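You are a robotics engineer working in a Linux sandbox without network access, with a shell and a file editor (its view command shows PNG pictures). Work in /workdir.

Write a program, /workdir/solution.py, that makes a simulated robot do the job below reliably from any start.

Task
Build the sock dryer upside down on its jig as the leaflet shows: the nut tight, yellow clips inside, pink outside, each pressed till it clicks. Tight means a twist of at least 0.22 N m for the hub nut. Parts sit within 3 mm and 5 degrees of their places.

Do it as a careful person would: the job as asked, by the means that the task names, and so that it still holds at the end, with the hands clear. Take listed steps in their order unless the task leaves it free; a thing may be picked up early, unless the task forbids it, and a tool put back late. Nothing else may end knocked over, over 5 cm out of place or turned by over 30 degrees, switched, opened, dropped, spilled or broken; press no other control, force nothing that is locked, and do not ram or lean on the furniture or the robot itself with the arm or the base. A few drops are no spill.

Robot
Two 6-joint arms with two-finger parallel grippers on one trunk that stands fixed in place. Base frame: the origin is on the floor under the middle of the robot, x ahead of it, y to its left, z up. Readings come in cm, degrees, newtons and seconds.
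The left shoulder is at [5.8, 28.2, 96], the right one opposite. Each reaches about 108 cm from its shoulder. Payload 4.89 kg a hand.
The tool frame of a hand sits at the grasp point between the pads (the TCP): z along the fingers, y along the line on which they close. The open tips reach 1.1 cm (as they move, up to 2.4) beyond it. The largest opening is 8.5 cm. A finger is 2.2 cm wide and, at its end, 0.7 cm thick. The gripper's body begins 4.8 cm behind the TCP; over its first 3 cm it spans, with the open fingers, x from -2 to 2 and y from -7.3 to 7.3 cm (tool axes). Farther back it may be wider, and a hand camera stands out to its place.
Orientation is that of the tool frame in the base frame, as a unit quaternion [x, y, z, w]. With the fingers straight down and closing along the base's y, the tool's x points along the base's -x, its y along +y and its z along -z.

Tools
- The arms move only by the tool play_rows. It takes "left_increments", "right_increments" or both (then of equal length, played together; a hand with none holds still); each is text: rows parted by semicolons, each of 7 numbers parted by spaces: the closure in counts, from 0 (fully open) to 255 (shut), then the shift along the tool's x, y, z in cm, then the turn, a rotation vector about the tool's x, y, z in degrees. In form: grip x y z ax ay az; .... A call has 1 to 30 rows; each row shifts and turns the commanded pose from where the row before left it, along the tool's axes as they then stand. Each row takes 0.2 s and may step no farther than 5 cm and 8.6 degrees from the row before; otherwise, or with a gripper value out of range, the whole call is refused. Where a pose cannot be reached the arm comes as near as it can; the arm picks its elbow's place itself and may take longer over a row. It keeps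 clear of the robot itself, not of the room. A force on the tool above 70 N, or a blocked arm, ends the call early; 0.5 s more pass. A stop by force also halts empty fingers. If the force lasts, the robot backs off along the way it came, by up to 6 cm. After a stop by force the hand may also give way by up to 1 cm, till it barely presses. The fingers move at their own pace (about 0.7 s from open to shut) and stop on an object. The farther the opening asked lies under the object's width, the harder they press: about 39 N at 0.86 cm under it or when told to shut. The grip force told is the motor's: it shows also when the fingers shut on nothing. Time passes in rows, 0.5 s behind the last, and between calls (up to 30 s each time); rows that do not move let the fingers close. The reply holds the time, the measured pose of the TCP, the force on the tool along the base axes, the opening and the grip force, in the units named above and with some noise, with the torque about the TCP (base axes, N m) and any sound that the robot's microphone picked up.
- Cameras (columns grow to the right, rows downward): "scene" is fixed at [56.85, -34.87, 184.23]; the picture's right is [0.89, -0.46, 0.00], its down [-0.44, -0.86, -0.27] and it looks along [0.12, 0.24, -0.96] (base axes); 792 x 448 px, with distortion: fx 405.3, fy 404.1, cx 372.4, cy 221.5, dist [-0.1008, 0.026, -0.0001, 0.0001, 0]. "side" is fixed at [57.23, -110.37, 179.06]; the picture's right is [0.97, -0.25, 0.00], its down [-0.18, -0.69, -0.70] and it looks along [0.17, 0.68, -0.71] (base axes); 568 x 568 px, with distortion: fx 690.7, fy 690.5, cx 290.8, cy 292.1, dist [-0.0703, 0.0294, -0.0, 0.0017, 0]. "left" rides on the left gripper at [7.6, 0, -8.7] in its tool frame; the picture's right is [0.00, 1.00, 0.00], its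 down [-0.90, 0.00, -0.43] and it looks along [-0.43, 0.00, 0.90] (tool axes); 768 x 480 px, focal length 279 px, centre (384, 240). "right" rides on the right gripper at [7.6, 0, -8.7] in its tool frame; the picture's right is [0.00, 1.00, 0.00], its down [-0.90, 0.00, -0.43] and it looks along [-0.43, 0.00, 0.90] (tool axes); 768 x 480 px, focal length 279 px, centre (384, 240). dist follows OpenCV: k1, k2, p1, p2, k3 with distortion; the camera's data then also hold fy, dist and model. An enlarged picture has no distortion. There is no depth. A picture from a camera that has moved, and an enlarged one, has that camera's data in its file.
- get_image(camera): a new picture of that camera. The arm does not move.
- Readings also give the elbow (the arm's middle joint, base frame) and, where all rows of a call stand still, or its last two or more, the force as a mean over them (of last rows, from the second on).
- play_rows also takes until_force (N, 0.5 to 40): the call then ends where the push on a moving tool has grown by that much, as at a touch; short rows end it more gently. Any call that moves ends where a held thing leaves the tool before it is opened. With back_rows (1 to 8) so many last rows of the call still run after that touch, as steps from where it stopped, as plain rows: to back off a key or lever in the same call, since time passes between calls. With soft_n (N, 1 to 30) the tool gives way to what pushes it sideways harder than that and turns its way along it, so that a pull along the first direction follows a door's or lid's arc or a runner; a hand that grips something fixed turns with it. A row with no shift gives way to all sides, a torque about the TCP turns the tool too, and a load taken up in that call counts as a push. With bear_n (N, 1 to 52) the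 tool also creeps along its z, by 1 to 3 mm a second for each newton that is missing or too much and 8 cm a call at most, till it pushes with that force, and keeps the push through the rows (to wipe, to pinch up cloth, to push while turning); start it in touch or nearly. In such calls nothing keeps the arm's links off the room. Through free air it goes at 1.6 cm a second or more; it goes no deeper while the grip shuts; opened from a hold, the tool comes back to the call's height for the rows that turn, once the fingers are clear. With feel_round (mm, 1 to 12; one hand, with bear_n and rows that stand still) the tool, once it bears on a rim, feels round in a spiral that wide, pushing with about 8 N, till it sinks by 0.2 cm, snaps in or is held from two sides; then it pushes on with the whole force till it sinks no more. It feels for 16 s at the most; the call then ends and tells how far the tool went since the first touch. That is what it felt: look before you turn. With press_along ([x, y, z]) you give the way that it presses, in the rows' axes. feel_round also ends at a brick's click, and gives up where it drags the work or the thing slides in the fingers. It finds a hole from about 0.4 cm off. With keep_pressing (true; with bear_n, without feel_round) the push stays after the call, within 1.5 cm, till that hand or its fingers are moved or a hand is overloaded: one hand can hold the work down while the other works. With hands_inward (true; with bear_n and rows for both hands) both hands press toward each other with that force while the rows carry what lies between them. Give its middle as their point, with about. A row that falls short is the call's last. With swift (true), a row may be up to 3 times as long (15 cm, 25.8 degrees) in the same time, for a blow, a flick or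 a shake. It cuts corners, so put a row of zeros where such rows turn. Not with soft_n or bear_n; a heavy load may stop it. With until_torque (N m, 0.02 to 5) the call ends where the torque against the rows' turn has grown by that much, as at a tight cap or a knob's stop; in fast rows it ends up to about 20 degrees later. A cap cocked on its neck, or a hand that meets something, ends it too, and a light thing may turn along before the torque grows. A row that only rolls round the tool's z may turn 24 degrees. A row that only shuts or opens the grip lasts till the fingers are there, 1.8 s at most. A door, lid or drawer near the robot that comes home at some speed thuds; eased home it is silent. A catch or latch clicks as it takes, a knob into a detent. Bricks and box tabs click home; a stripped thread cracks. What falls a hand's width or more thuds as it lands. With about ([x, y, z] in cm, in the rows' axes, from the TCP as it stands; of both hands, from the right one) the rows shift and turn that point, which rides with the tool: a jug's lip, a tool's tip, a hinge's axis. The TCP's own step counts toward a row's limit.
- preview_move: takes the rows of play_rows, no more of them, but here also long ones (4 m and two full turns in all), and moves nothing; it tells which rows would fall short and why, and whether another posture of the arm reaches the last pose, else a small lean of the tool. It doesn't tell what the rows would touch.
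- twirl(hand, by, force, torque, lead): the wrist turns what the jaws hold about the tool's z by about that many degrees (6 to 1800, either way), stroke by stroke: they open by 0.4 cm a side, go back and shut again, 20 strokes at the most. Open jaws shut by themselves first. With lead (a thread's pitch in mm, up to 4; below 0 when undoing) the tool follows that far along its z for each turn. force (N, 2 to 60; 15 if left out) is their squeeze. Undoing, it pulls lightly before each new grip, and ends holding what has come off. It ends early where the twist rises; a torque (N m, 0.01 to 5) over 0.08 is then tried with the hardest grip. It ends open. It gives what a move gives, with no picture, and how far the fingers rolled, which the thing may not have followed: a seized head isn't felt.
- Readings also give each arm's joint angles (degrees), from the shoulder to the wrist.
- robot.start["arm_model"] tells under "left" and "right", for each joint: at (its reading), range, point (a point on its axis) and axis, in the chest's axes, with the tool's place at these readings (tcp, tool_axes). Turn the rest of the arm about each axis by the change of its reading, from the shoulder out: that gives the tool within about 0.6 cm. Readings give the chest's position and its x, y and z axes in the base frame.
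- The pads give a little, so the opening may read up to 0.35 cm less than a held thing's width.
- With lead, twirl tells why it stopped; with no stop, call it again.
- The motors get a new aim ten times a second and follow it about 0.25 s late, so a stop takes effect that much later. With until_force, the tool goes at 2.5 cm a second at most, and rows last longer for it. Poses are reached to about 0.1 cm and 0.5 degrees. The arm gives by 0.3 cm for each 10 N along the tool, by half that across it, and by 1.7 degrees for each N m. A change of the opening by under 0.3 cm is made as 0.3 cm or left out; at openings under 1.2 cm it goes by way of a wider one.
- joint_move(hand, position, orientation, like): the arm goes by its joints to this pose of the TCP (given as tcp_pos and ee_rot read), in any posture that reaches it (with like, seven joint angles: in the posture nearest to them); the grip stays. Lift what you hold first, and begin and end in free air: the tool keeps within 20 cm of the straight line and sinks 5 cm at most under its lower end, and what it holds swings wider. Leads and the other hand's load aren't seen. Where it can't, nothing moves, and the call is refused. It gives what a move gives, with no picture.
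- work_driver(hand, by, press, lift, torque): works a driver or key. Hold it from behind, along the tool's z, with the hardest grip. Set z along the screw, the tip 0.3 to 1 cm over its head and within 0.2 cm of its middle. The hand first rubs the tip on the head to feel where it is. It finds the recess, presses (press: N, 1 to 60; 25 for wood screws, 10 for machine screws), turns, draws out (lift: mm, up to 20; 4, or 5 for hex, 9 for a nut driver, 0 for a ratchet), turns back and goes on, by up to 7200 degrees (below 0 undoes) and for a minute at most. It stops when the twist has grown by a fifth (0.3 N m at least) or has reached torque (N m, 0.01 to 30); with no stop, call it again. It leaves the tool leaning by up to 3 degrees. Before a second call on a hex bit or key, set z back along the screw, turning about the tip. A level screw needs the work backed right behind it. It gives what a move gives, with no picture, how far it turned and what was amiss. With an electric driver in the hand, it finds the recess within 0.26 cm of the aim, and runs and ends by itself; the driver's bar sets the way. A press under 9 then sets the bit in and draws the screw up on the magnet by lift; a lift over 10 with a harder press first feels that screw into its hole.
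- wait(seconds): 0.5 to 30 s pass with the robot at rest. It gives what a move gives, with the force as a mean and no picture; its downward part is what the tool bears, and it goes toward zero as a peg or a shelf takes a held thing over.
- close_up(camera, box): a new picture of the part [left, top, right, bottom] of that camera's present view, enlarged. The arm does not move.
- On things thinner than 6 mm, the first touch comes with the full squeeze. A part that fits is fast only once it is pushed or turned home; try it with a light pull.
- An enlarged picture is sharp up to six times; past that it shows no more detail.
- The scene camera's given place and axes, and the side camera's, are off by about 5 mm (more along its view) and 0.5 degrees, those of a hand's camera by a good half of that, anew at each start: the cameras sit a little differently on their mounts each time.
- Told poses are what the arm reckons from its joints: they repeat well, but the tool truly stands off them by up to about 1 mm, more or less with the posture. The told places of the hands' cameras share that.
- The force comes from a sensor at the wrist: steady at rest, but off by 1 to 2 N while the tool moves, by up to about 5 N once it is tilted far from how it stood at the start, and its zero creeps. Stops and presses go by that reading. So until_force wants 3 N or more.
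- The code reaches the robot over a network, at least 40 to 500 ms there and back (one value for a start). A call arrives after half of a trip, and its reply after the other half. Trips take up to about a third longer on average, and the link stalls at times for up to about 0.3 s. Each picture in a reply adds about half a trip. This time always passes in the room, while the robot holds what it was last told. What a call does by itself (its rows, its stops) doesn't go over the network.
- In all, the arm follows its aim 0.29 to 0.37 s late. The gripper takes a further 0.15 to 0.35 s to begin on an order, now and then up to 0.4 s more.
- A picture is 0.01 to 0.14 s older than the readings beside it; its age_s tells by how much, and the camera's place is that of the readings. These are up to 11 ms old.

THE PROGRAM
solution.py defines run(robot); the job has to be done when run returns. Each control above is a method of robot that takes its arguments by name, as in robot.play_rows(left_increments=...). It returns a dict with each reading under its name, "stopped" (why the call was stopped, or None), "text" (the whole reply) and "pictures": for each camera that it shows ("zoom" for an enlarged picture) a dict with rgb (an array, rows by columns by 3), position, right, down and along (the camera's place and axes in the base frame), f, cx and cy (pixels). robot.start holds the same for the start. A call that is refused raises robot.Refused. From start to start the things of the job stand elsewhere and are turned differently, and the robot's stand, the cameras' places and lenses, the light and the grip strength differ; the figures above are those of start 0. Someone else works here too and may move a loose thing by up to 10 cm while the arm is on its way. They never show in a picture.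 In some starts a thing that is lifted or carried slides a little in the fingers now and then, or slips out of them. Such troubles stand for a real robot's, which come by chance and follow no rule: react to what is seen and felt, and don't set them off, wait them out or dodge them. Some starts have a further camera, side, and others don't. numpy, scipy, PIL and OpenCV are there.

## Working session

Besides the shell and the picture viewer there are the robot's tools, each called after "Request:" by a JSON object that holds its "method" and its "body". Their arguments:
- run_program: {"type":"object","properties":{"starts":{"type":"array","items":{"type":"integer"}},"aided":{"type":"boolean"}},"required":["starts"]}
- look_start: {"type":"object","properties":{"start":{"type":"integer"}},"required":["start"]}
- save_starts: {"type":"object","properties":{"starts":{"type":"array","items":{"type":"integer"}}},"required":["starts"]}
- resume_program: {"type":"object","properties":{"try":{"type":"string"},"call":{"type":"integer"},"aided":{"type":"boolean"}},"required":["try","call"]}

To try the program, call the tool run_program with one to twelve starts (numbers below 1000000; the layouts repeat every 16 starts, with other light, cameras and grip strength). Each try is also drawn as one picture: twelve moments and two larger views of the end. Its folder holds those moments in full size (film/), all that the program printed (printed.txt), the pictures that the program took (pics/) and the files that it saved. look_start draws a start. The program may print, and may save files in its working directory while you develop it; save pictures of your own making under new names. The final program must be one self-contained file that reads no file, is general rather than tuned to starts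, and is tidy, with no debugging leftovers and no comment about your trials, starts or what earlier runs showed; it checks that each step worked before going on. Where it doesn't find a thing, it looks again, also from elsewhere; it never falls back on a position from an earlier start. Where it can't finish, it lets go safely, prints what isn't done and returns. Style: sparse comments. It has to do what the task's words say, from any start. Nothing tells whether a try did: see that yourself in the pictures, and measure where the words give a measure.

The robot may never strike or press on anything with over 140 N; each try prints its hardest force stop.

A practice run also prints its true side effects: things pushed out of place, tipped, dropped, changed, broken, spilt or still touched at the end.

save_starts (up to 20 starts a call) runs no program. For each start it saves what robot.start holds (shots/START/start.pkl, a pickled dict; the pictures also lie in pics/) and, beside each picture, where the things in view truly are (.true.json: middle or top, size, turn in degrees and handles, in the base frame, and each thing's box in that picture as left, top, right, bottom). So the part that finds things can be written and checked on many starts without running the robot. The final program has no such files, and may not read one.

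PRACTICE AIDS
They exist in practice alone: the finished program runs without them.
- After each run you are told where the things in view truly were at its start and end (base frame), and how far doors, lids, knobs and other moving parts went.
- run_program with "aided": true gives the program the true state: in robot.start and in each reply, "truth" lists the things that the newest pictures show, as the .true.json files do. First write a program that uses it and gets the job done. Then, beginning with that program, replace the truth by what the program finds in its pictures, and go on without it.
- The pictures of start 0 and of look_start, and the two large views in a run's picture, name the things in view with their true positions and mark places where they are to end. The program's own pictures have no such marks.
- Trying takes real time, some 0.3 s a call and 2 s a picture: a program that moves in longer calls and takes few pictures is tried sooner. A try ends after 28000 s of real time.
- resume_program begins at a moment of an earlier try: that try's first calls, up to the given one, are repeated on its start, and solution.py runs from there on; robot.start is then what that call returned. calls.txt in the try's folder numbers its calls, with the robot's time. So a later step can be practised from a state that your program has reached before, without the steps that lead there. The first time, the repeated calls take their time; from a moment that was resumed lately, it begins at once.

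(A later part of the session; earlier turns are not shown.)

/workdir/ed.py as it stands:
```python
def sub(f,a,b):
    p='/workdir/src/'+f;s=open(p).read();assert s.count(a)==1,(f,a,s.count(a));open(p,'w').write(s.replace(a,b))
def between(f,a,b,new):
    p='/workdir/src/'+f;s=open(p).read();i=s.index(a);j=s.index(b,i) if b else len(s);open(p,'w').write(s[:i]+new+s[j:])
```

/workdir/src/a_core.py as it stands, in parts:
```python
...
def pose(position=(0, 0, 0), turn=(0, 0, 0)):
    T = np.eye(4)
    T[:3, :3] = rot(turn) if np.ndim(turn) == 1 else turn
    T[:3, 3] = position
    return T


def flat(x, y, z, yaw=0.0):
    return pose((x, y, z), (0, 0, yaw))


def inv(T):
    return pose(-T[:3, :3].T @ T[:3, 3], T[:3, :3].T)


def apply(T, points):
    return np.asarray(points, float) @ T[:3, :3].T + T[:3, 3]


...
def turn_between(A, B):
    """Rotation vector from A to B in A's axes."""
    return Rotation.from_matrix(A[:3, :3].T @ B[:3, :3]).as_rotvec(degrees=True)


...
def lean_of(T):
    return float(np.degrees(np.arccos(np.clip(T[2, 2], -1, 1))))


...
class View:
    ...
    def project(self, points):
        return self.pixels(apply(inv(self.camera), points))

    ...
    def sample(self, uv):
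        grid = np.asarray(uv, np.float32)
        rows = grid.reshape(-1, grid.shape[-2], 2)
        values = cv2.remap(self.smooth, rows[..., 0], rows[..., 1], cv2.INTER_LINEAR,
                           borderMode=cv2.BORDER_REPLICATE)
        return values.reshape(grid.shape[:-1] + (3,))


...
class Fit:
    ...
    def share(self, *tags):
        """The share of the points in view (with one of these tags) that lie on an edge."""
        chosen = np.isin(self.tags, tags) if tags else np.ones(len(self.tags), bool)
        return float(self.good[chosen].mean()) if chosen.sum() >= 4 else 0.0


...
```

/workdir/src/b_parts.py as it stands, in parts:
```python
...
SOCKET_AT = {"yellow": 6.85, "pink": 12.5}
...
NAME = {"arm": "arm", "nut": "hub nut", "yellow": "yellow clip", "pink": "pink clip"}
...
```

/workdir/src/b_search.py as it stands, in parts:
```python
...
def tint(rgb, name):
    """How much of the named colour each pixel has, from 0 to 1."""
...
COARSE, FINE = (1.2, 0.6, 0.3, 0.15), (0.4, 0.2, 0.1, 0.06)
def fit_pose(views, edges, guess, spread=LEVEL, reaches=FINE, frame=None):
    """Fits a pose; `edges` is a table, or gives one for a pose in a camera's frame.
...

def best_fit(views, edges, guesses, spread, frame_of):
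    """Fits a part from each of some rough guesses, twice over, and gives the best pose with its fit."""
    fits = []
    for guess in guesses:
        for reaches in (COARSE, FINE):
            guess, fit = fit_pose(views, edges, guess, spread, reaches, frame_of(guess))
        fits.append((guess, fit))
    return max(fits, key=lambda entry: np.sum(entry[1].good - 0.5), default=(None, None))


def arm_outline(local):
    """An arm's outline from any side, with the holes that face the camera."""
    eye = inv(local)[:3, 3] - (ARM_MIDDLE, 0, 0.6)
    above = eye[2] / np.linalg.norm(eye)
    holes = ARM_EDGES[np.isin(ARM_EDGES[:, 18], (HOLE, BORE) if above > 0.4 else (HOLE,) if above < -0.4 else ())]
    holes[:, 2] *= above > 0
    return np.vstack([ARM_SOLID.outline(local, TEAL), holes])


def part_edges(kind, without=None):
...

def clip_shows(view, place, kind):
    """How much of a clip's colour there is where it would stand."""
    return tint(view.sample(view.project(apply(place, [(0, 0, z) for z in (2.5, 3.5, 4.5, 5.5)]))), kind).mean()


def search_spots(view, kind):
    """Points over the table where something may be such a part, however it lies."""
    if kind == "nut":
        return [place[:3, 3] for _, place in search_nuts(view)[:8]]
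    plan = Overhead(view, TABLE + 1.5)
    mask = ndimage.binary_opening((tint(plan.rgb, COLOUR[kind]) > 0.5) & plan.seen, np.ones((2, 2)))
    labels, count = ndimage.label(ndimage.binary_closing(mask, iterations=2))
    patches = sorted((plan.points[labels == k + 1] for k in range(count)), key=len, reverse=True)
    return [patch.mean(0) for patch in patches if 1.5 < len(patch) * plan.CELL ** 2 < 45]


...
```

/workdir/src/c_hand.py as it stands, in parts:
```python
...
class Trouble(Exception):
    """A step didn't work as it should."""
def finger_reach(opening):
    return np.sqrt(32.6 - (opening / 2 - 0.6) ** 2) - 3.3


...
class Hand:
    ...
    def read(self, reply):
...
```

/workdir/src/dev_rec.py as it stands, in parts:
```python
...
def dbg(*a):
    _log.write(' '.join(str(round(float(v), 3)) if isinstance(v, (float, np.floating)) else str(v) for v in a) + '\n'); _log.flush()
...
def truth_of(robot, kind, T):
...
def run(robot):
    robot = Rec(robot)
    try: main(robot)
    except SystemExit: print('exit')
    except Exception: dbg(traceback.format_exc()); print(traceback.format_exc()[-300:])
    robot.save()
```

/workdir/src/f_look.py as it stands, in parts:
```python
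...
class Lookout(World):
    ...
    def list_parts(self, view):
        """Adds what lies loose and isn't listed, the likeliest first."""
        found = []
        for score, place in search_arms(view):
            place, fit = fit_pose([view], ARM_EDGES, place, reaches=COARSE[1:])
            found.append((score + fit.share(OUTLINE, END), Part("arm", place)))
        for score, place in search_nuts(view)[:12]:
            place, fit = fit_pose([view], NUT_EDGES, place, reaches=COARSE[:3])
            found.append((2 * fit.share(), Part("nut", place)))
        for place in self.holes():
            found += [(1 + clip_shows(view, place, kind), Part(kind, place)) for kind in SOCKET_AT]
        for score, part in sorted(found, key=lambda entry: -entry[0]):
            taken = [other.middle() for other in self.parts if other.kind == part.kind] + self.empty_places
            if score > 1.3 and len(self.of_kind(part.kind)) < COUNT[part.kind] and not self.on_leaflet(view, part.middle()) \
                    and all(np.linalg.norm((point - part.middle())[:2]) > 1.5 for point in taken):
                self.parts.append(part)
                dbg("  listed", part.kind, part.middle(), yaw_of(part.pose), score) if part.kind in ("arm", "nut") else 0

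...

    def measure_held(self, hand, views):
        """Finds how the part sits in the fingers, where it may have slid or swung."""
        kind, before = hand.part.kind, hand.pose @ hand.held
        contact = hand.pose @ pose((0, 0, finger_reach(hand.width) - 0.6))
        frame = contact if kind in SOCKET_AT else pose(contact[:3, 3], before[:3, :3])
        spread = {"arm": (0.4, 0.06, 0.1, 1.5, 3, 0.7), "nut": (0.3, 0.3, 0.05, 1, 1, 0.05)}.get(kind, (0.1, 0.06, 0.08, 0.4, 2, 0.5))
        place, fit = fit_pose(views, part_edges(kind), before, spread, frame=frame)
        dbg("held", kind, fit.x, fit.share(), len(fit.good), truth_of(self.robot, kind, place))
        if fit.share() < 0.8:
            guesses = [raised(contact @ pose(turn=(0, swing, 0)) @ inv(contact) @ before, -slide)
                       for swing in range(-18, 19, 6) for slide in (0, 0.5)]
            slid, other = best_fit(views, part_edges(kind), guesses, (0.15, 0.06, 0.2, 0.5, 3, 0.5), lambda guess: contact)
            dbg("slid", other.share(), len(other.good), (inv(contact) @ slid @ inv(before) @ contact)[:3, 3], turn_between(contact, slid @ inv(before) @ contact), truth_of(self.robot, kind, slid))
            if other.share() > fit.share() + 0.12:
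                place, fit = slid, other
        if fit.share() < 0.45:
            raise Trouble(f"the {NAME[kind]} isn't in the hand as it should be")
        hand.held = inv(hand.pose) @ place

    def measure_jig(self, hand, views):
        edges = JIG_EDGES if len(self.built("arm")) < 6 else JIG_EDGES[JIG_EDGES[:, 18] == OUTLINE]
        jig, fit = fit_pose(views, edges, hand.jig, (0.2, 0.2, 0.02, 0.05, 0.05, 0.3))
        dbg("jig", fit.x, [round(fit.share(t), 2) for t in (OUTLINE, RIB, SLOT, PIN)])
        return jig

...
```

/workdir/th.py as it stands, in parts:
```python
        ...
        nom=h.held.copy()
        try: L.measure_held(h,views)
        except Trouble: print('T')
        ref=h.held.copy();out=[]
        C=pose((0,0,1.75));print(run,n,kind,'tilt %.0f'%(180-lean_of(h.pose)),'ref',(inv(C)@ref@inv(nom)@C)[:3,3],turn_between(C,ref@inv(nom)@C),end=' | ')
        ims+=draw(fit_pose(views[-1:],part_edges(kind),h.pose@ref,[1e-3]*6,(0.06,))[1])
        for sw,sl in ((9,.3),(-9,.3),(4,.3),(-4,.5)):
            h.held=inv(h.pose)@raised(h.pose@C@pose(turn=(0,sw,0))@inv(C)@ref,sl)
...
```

```bash
cd /workdir; python3 - <<'F'
from ed import *
between('b_search.py','def best_fit','def arm_outline','''def rating(kind, place, fit):
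    """How well a fit agrees with its pictures. A clip's peg must show its colour."""
    score = np.sum(fit.good) - 1.5 * np.sum(~fit.good)
    if kind in SOCKET_AT:
        score += 15 * max(clip_shows(view, place, kind, (0.1, 0.4)).min() for view, _, _ in fit.items)
    return score


def best_fit(views, kind, guesses, spread, frame_of, rounds=(COARSE, FINE), edges=None):
    """Fits a part from each of some rough guesses, and gives the best pose with its fit."""
    fits = []
    for guess in guesses:
        for reaches in rounds:
            guess, fit = fit_pose(views, edges or part_edges(kind), guess, spread, reaches, frame_of(guess))
        fits.append((guess, fit))
    return max(fits, key=lambda entry: rating(kind, *entry), default=(None, None))


''')
between('b_search.py','def clip_shows','def search_spots','''def clip_shows(view, place, kind, heights=(2.5, 3.5, 4.5, 5.5)):
    """How much of a clip's colour there is at points along its axis."""
    return tint(view.sample(view.project(apply(place, [(0, 0, z) for z in heights]))), kind)


''')
sub('f_look.py','1 + clip_shows(view, place, kind),','1 + clip_shows(view, place, kind).mean(),')
between('f_look.py','    def measure_held','    def measure_jig','''    def measure_held(self, hand, views):
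        """Finds how the part sits in the fingers. Returns whether it has slid down or swung in them."""
        kind, before = hand.part.kind, hand.pose @ hand.held
        contact = flat(*apply(hand.pose, (0, 0, finger_reach(hand.width) - 0.6)),
                       np.degrees(np.arctan2(-hand.pose[0, 1], hand.pose[1, 1])))
        spread = {"arm": (0.4, 0.06, 0.1, 1.5, 3, 0.7), "nut": (0.3, 0.3, 0.05, 1, 1, 0.05)}.get(kind, (0.1, 0.06, 0.08, 0.4, 2, 0.5))
        place, fit = fit_pose(views, part_edges(kind), before, spread, frame=contact)
        dbg("held", kind, fit.x, fit.share(), len(fit.good), truth_of(self.robot, kind, place))
        has_slid = False
        if fit.share() < 0.88:
            guesses = [contact @ pose((0, 0, -slide), (0, swing, 0)) @ inv(contact) @ before
                       for swing in range(-12, 13, 4) for slide in (0.15, 0.45, 0.75)]
            slid = best_fit(views, kind, guesses, (0.03, 0.06, 0.3, 0.4, 4, 0.5), lambda guess: contact, (FINE, FINE[2:]))
            dbg("slid", slid[1].share(), len(slid[1].good), (inv(contact) @ slid[0] @ inv(before) @ contact)[:3, 3], turn_between(contact, slid[0] @ inv(before) @ contact), truth_of(self.robot, kind, slid[0]))
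            has_slid = rating(kind, *slid) > rating(kind, place, fit) + 5 + 0.15 * len(fit.good)
            if has_slid:
                dbg("SLID")
                place, fit = slid
        if fit.share() < 0.45:
            raise Trouble(f"the {NAME[kind]} isn't in the hand as it should be")
        hand.held = inv(hand.pose) @ place
        return has_slid

''')
s=open('th.py').read()
s=s.replace("try: L.measure_held(h,views)\n","try: print('SLID'*int(L.measure_held(h,views)),end='')\n").replace("((9,.3),(-9,.3),(4,.3),(-4,.5))","((9,.65),(-9,.65),(4,.3),(-5,.4))").replace("print(run,n,kind,'tilt %.0f'%(180-lean_of(h.pose)),'ref',(inv(C)@ref@inv(nom)@C)[:3,3],turn_between(C,ref@inv(nom)@C),end=' | ')","print(run[9:],n,kind,'t%.0f'%(180-lean_of(h.pose)),end=' | ')")
open('th.py','w').write(s)
F
python3 th.py arm,nut runs/020_start1 runs/020_start3 | awk '{print}' | cut -c1-100; python3 th.py yellow,pink runs/020_start2 | cut -c1-100
```

```text
start1 30 arm t0 | 0.02/0.05/0.3  0.00/0.00/0.0  0.05/0.12/0.7  0.01/0.09/0.8  
start1 33 arm t0 | 0.01/0.03/0.2  0.00/-0.00/0.1  0.01/0.06/0.8  0.02/0.07/0.9  
start1 49 arm t0 | 0.08/-0.06/0.6  0.01/-0.01/0.0  0.05/0.04/0.4  0.00/-0.00/0.0  
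start1 52 arm t1 | 0.01/-0.01/0.1  0.00/-0.00/0.1  0.00/-0.00/0.1  0.00/-0.00/0.1  
start1 68 arm t40 | 0.01/0.05/0.5  0.02/0.06/0.7  0.02/0.12/2.4  0.02/0.11/2.0  
start1 72 arm t39 | 0.00/0.11/3.0  0.01/0.08/1.0  0.05/0.08/0.9  0.08/0.03/4.2  
start1 93 arm t1 | 0.01/0.02/0.1  0.01/0.02/0.1  0.08/0.17/1.0  0.01/0.02/0.1  
SLIDstart1 96 arm t0 | 0.04/0.08/0.5  0.00/-0.00/0.0  0.02/0.05/0.2  0.01/0.07/0.7  
start1 120 arm t4 | 0.01/0.01/0.1  0.00/0.00/0.1  0.08/0.16/1.0  0.00/-0.00/0.0  
start1 123 arm t1 | 0.03/0.05/0.2  0.02/-0.04/0.1  0.02/0.04/0.5  0.01/-0.01/0.1  
start1 139 arm t11 | 0.01/0.03/0.2  0.00/-0.01/0.1  0.10/0.20/1.3  0.00/-0.00/0.1  
start1 142 arm t12 | 0.01/0.00/0.2  0.01/-0.03/0.3  0.02/0.04/0.2  0.00/-0.01/0.1  
start1 158 arm t10 | 0.58/-0.31/5.3  0.05/-0.02/0.4  0.23/-0.18/2.6  0.05/-0.03/0.5  
start1 172 arm t10 | 0.02/0.04/0.2  0.00/0.00/0.0  0.00/0.05/0.7  0.00/0.04/0.8  
start1 175 arm t10 | 0.01/0.01/0.1  0.00/-0.00/0.0  0.01/0.03/0.2  0.01/0.03/0.2  
start1 191 nut t10 | 0.06/0.21/1.9  0.00/-0.02/0.3  0.02/0.07/0.7  0.01/0.03/0.2  
start1 205 nut t0 | 0.01/0.03/0.1  0.01/0.09/2.0  0.01/0.02/0.1  0.01/0.02/0.1  
start1 207 nut t0 | 0.02/0.03/0.3  0.01/-0.02/6.2  0.03/-0.08/6.0  0.06/0.39/5.0  
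start3 40 arm t0 | 0.09/-0.06/0.6  0.07/-0.05/0.5  0.05/0.04/0.4  0.03/-0.02/0.2  
start3 43 arm t1 | 0.00/0.00/0.0  0.00/-0.00/0.1  0.00/-0.00/0.1  0.00/0.00/0.0  
start3 60 arm t10 | 0.07/0.18/0.4  0.00/-0.05/1.0  0.00/-0.03/0.7  0.01/-0.14/3.0  
start3 64 arm t9 | 0.02/-0.06/0.4  0.03/-0.08/0.5  0.01/-0.01/0.2  0.03/-0.09/0.6  
start3 84 arm t20 | 0.03/0.04/0.5  0.03/0.03/0.3  0.05/0.05/1.2  0.01/0.01/0.2  
start3 88 arm t19 | 0.00/-0.00/0.0  0.01/-0.02/0.2  0.01/-0.02/0.2  0.01/-0.02/0.2  
start3 106 arm t0 | 0.05/0.04/0.3  0.05/-0.04/0.3  0.04/0.03/0.3  0.04/-0.03/0.2  
start3 109 arm t1 | 0.00/-0.00/0.0  0.00/-0.00/0.1  0.00/-0.00/0.1  0.00/-0.00/0.1  
start3 125 arm t10 | 0.05/0.06/0.6  0.01/-0.02/0.1  0.05/0.08/0.4  0.00/-0.01/0.0  
start3 128 arm t10 | 0.00/0.01/0.0  0.05/-0.09/0.0  0.01/0.03/0.1  0.00/0.00/0.0  
T
start3 145 arm t26 | T  0.41/0.10/2.2  0.46/0.77/3.6  0.41/0.12/2.1  
SLIDstart3 148 arm t27 | 0.06/0.06/0.9  0.17/-0.08/3.9  0.08/0.07/1.4  0.16/-0.07/3.7  
start3 165 nut t20 | 0.04/0.11/1.2  0.00/-0.01/0.0  0.00/0.02/0.2  0.00/-0.00/0.0  
start3 179 nut t0 | 0.01/-0.02/0.1  0.01/0.10/2.1  0.00/0.13/2.0  0.00/0.12/2.0  
start3 181 nut t0 | 0.01/-0.01/0.0  0.01/-0.02/0.1  0.00/0.00/0.1  0.00/-0.01/0.1  
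start2 206 yellow t10 | 0.02/0.03/0.3  0.04/-0.06/0.5  0.02/0.03/0.3  0.01/-0.02/0.2  
start2 226 yellow t15 | 0.02/0.03/0.3  0.05/-0.07/0.8  0.01/-0.01/0.1  0.05/-0.06/0.8  
start2 245 yellow t24 | 0.08/0.08/0.6  0.10/-0.10/1.6  0.09/-0.08/1.9  0.14/-0.13/0.8  
start2 265 yellow t9 | 0.08/0.13/1.0  0.05/-0.06/0.4  0.02/0.04/0.4  0.04/-0.05/0.3  
start2 286 yellow t9 | 0.06/0.09/0.8  0.04/-0.06/0.4  0.01/0.02/0.2  0.05/-0.07/0.5  
start2 307 yellow t11 | 0.02/0.03/0.3  0.04/-0.06/0.4  0.03/0.04/0.3  0.04/-0.06/0.4  
start2 328 pink t10 | 0.02/0.03/0.3  0.02/-0.03/0.2  0.01/0.02/0.2  0.01/-0.01/0.1  
start2 349 pink t10 | 0.05/0.08/0.7  0.02/-0.03/0.3  0.00/0.00/0.0  0.01/-0.01/0.1  
start2 370 pink t11 | 0.05/0.07/0.7  0.03/-0.05/0.4  0.03/0.04/0.5  0.01/-0.01/0.1  
start2 390 pink t10 | 0.04/0.06/0.5  0.02/-0.03/0.3  0.02/0.03/0.3  0.01/-0.01/0.2  
start2 413 pink t10 | 0.02/0.03/0.3  0.02/-0.03/0.3  0.02/0.04/0.3  0.01/-0.01/0.1  
start2 433 pink t11 | 0.04/0.06/0.5  0.03/-0.05/0.4  0.03/0.04/0.4  0.01/-0.01/0.1  
```

```bash
cd /workdir; for r in 020_start1 020_start2 020_start3 017_start0 017_start9; do echo == $r; grep -A32 "^plan nut" runs/$r/log.txt >/dev/null; awk '/^nut /{p=1} p{print} /^tight/{exit}' runs/$r/log.txt | grep -v close_up | sed 's/F \[[^]]*\]//; s/{[^}]*}//' | cut -c1-210 | tail -16; done; grep -h "^dryer\|^misses" runs/020_start[123]/log.txt | cut -c1-170
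```

```text
== 020_start1
   #224 play_ l t 469.8 [83.27, 1.06, 80.36]  M [-0.01, -0.09, 0.03] w 5.16 0.1  
   #225 twirl l t 517.2 [83.29, 1.13, 80.06]  M [0.07, -0.16, 0.0] w 5.16 0.0  ['fingers rolled: 720.0', 'strokes: 5']
   #226 play_ l t 518.5 [83.29, 1.13, 80.06]  M [0.11, -0.12, 0.01] w 5.16 0.0  
   #227 play_ l t 520.2 [83.32, 1.13, 83.56]  M [0.04, -0.15, -0.02] w 5.2 0.1  
checkpoint 227
   #228 play_ l t 526.1 [83.31, 1.14, 83.15]  M [0.06, -0.13, 0.01] w 5.16 0.1  
nut [0.052 0.09  0.    0.057 0.1   0.   ] 0.955 [0.053 0.09  0.277] T:est-true [0.01 0.03 0.07] yaw 59.9 tilt 0.1/0
   #230 play_ l t 527.5 [83.25, 1.05, 82.93]  M [0.05, -0.14, 0.02] w 5.16 0.1  
   #231 play_ l t 529.7 [83.26, 1.06, 79.89]  M [0.08, -0.13, 0.02] w 5.16 0.1  
   #232 twirl l t 559.9 [83.28, 1.0, 79.74]  M [0.07, -0.14, 0.01] w 5.2 0.2  ['fingers rolled: 303.0', 'strokes: 4', 'stopped: the twist at the wrist rose to the torque asked for']
   #233 play_ l t 563.0 [83.25, 1.04, 79.65]  M [0.08, -0.1, 0.02] w 5.2 0.1  
   #234 wait r t 564.2 [39.88, -37.99, 104.02]  M [0.06, -0.04, 0.01] w 2.36 0.0  
   #235 play_ l t 566.5 [83.25, 1.04, 79.66]  M [0.17, -0.01, 0.01] w 3.56 44.5  
   #236 play_ l t 567.6 [83.27, 1.14, 79.68]  M [0.05, -0.23, 0.42] w 3.56 44.6  
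   #237 play_ l t 568.7 [83.27, 1.15, 79.68]  M [0.11, -0.2, 0.57] w 3.56 44.0  
tight 0.55
== 020_start2
   #181 play_ r t 452.0 [78.35, -14.04, 83.37]  M [-0.02, 0.0, 0.0] w 5.21 0.1  
   #182 play_ r t 454.2 [78.18, -14.09, 80.33]  M [-0.01, 0.04, 0.01] w 5.21 0.0  
   #183 twirl r t 502.5 [78.39, -13.99, 80.01]  M [-0.03, 0.03, -0.01] w 5.21 0.0  ['fingers rolled: 720.0', 'strokes: 5']
   #184 play_ r t 503.9 [78.39, -13.98, 80.01]  M [-0.03, 0.04, 0.0] w 5.21 0.1  
   #185 play_ r t 505.8 [78.36, -14.0, 83.45]  M [-0.03, 0.06, -0.01] w 5.21 0.0  
checkpoint 185
   #186 play_ r t 511.8 [78.21, -14.11, 83.19]  M [-0.02, -0.12, -0.01] w 5.21 0.1  
nut [ 0.072  0.004 -0.013 -0.165  0.084 -0.   ] 0.919 [0.072 0.004 0.257] T:est-true [-0.1  -0.06  0.06] yaw 74.0 tilt 0.2/0
   #188 play_ r t 513.6 [78.36, -13.97, 82.88]  M [-0.11, -0.07, 0.01] w 5.21 0.0  
   #189 play_ r t 515.9 [78.19, -14.09, 79.95]  M [-0.16, -0.02, 0.0] w 5.21 0.0  
   #190 twirl r t 547.2 [78.32, -14.0, 79.87]  M [-0.14, -0.04, 0.0] w 5.21 0.1  ['fingers rolled: 309.0', 'strokes: 4', 'stopped: the twist at the wrist rose to the torque asked for']
   #191 play_ r t 550.8 [78.2, -14.04, 79.6]  M [-0.02, 0.02, -0.01] w 5.21 0.0  
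   #192 wait r t 552.2 [78.2, -14.04, 79.61]  M [-0.04, 0.02, 0.0] w 5.21 0.0  
   #193 play_ r t 554.2 [78.2, -14.05, 79.62]  M [0.05, 0.05, 0.01] w 3.53 44.9  
   #194 play_ r t 555.5 [78.15, -14.04, 79.63]  M [-0.03, -0.11, 0.69] w 3.53 44.5  
tight 0.69
== 020_start3
   #197 play_ l t 396.1 [83.28, -3.95, 83.28]  M [0.07, 0.04, -0.03] w 5.21 0.0  
   #198 play_ l t 398.0 [83.31, -4.04, 80.37]  M [0.02, 0.01, 0.0] w 5.21 0.0  
   #199 twirl l t 442.6 [83.28, -3.89, 80.18]  M [-0.01, 0.07, -0.01] w 5.21 0.0  ['fingers rolled: 720.0', 'strokes: 5']
   #200 play_ l t 443.7 [83.28, -3.89, 80.18]  M [0.02, 0.08, 0.0] w 5.21 0.1  
   #201 play_ l t 445.2 [83.29, -3.9, 83.66]  M [0.03, 0.02, -0.02] w 5.21 0.1  
checkpoint 201
   #202 play_ l t 450.9 [83.29, -4.03, 83.11]  M [0.03, 0.05, -0.03] w 5.21 0.0  
nut [-0.001  0.022 -0.001  0.014  0.052 -0.   ] 0.932 [-0.001  0.022  0.279] T:est-true [-0.04 -0.    0.08] yaw 18.0 tilt 0.0/0
   #204 play_ l t 451.9 [83.26, -3.98, 82.93]  M [0.05, 0.02, -0.02] w 5.21 0.1  
   #205 play_ l t 453.8 [83.28, -3.97, 79.97]  M [0.02, 0.05, -0.02] w 5.21 0.0  
   #206 twirl l t 483.4 [83.31, -3.94, 79.84]  M [0.07, 0.04, -0.01] w 5.21 0.1  ['fingers rolled: 322.0', 'strokes: 4', 'stopped: the twist at the wrist rose to the torque asked for']
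   #207 play_ l t 486.2 [83.24, -4.02, 79.64]  M [0.0, 0.0, -0.05] w 5.21 0.1  
   #208 wait r t 487.3 [39.83, -38.13, 103.62]  M [-0.07, -0.03, -0.01] w 2.35 0.1  
   #209 play_ l t 488.8 [83.25, -4.0, 79.65]  M [0.01, 0.06, -0.03] w 3.57 40.8  
   #210 play_ l t 489.7 [83.22, -3.9, 79.64]  M [0.08, 0.0, 0.5] w 3.53 41.0  
tight 0.55
== 017_start0
   #179 play_ l t 394.9 [78.15, -9.05, 82.33]  M [0.11, 0.0, 0.0] w 5.24 0.1  
   #180 play_ l t 396.6 [78.14, -8.95, 80.24]  M [0.09, -0.05, -0.01] w 5.24 0.0  
   #181 twirl l t 444.0 [78.19, -8.98, 79.93]  M [0.18, -0.01, -0.01] w 5.24 0.1  ['fingers rolled: 720.0', 'strokes: 5']
   #182 play_ l t 445.3 [78.19, -8.98, 79.93]  M [0.14, -0.02, -0.01] w 5.24 0.1  
   #183 play_ l t 447.0 [78.2, -8.95, 83.42]  M [0.16, -0.06, -0.04] w 5.24 0.1  
checkpoint 183
   #184 play_ l t 452.5 [78.18, -8.94, 83.24]  M [0.23, -0.02, -0.02] w 5.24 0.1  
nut [-0.031  0.     0.013  0.002  0.154  0.   ] 0.932 [-0.031 -0.     0.279] T:est-true [-0.09  0.01  0.08] yaw -12.9 tilt 0.1/0
   #186 play_ l t 454.1 [78.14, -9.01, 81.89]  M [0.2, 0.01, 0.02] w 5.24 0.1  
   #187 play_ l t 455.8 [78.15, -8.97, 79.88]  M [0.2, -0.04, 0.02] w 5.24 0.1  
   #188 twirl l t 486.9 [78.27, -8.9, 79.77]  M [0.24, 0.0, 0.0] w 5.24 0.0  ['fingers rolled: 312.0', 'strokes: 4', 'stopped: the twist at the wrist rose to the torque asked for']
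   #189 play_ l t 490.0 [78.11, -8.93, 79.67]  M [0.2, 0.01, 0.0] w 5.24 0.0  
   #190 wait r t 491.2 [39.82, -38.02, 103.82]  M [0.03, -0.01, -0.01] w 2.43 0.0  
   #191 play_ l t 493.6 [78.12, -8.95, 79.71]  M [0.3, 0.19, 0.0] w 3.55 38.2  
   #192 play_ l t 494.8 [78.12, -8.93, 79.7]  M [0.17, -0.12, 0.56] w 3.55 38.0  
tight 0.56
== 017_start9
   #171 twirl r t 474.4 [83.32, -14.03, 80.11]  M [0.03, 0.03, 0.0] w 5.2 0.1  ['fingers rolled: 720.0', 'strokes: 5']
   #172 play_ r t 475.9 [83.32, -14.03, 80.11]  M [0.09, 0.01, 0.0] w 5.2 0.1  
   #173 play_ r t 477.8 [83.29, -14.04, 83.61]  M [0.05, 0.03, -0.02] w 5.2 0.0  
checkpoint 173
   #174 play_ r t 483.9 [83.24, -14.0, 83.08]  M [0.1, 0.03, 0.0] w 5.2 0.0  
nut [ 0.043 -0.021 -0.02  -0.214  0.079 -0.   ] 0.884 [ 0.043 -0.021  0.262] T:est-true [-0.07 -0.02  0.06] yaw 76.1 tilt 0.2/0
   #176 play_ r t 485.9 [83.22, -14.09, 81.94]  M [0.08, 0.07, -0.01] w 5.2 0.0  
   #177 play_ r t 487.8 [83.15, -14.01, 79.88]  M [0.09, 0.07, 0.0] w 5.2 0.1  
   #178 twirl r t 516.7 [83.34, -13.89, 79.76]  M [0.04, 0.01, 0.0] w 5.24 0.1  ['fingers rolled: 317.0', 'strokes: 4', 'stopped: the twist at the wrist rose to the torque asked for']
   #179 play_ r t 519.7 [83.13, -14.01, 79.67]  M [0.01, 0.06, 0.0] w 5.24 0.0  
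   #180 wait r t 521.3 [83.12, -14.0, 79.67]  M [0.07, -0.02, 0.0] w 5.24 0.0  
   #181 play_ r t 523.3 [83.15, -14.02, 79.7]  M [-0.02, 0.08, 0.04] w 3.55 38.2  
   #182 play_ r t 524.5 [83.14, -13.99, 79.7]  M [0.03, 0.0, 0.4] w 3.55 37.3  
   #183 play_ r t 525.8 [83.14, -13.99, 79.7]  M [0.04, -0.1, 0.35] w 3.55 38.0  
   #184 play_ r t 527.1 [83.1, -14.01, 79.7]  M [0.11, 0.1, 0.46] w 3.52 37.3  
tight 0.46
dryer [-0.043 -0.033 -0.652  0.566 -0.443 -0.789  0.112 -1.725  0.458] [0.851 0.74  0.987 0.889 0.672 0.808 0.931 0.875] [ 0.219 -0.067 -0.677]
misses [-0.052 -0.222 -0.291 -0.137 -0.587 -0.118]
dryer [-0.014 -0.016  0.028  0.377 -0.644 -0.97  -0.063  0.153  0.347] [0.866 0.74  0.964 0.88  0.768 0.897 0.899 0.782] [ 0.219 -0.066 -0.675]
misses [ 0.082 -0.119 -0.183  0.     0.026  0.061]
dryer [-0.008 -0.025  0.084  0.415 -0.564  0.538  0.004  0.186  0.344] [0.866 0.708 0.975 0.866 0.95  0.83  0.935 1.   ] [ 0.216 -0.065 -0.669]
misses [ 0.095 -0.093  0.165  0.04   0.054  0.071]
dryer [-0.101  0.016  0.193  1.589  1.023  2.141  2.922  1.278  0.154] [0.811 0.691 0.626 0.736 0.796 0.765 0.764 0.717] [-0.113  0.082  0.55 ]
misses [0.461 0.373 0.553 0.623 0.228 0.047]
dryer [-0.097  0.02   0.178  1.605  1.043  2.185 -0.943  1.266  0.155] [0.757 0.713 0.701 0.758 0.907 0.703 0.736 1.   ] [-0.114  0.081  0.551]
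misses [ 0.462  0.371  0.554 -0.226  0.225  0.048]
dryer [-0.099  0.022  0.159  1.61   1.058 -0.922 -0.911  1.318  0.167] [0.797 0.691 0.701 0.714 0.786 0.67  0.75  0.984] [-0.113  0.082  0.552]
misses [ 0.461  0.371 -0.129 -0.227  0.229  0.047]
dryer [-0.096  0.017  0.102 -0.923  1.148 -0.888 -0.885  1.362  0.249] [0.824 0.745 0.684 0.711 0.905 0.696 0.75  1.   ] [-0.114  0.081  0.55 ]
misses [-0.113  0.373 -0.134 -0.229  0.228  0.047]
dryer [-0.059 -0.041  0.133 -0.633  1.24  -0.909 -1.218 -1.219  0.355] [0.811 0.713 0.737 0.769 0.928 0.744 0.747 1.   ] [-0.113  0.082  0.553]
misses [-0.109  0.364 -0.099 -0.225 -0.29   0.047]
dryer [-0.057 -0.037  0.128 -0.64  -0.848 -0.882 -1.192 -1.228  0.333] [0.784 0.734 0.727 0.778 0.919 0.756 0.744 0.984] [-0.112  0.081  0.547]
misses [-0.11  -0.095 -0.099 -0.224 -0.292  0.045]
dryer [-0.038 -0.043  0.22  -0.652 -0.823 -0.94  -1.399  0.248  0.194] [0.703 0.798 0.713 0.78  0.929 0.767 0.764 1.   ] [-0.113  0.081  0.548]
misses [-0.104 -0.085 -0.093 -0.231  0.073  0.043]
dryer [-0.045 -0.027  0.155 -0.665 -0.789 -0.83   0.629  0.373  0.173] [0.703 0.766 0.747 0.773 0.918 0.736 0.747 0.984] [-0.112  0.081  0.549]
misses [-0.106 -0.088 -0.095  0.178  0.077  0.032]
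dryer [-0.104  0.033 -0.516  5.448  5.403  2.157  3.593  0.376  0.447] [0.865 0.815 0.74  0.785 0.828 0.793 0.758 0.33 ] [-0.114  0.065  0.731]
dryer [-0.103  0.036 -0.527  5.454  5.42   2.189  3.619  0.38   0.445] [0.838 0.815 0.712 0.793 0.782 0.795 0.763 0.303] [-0.114  0.065  0.733]
```

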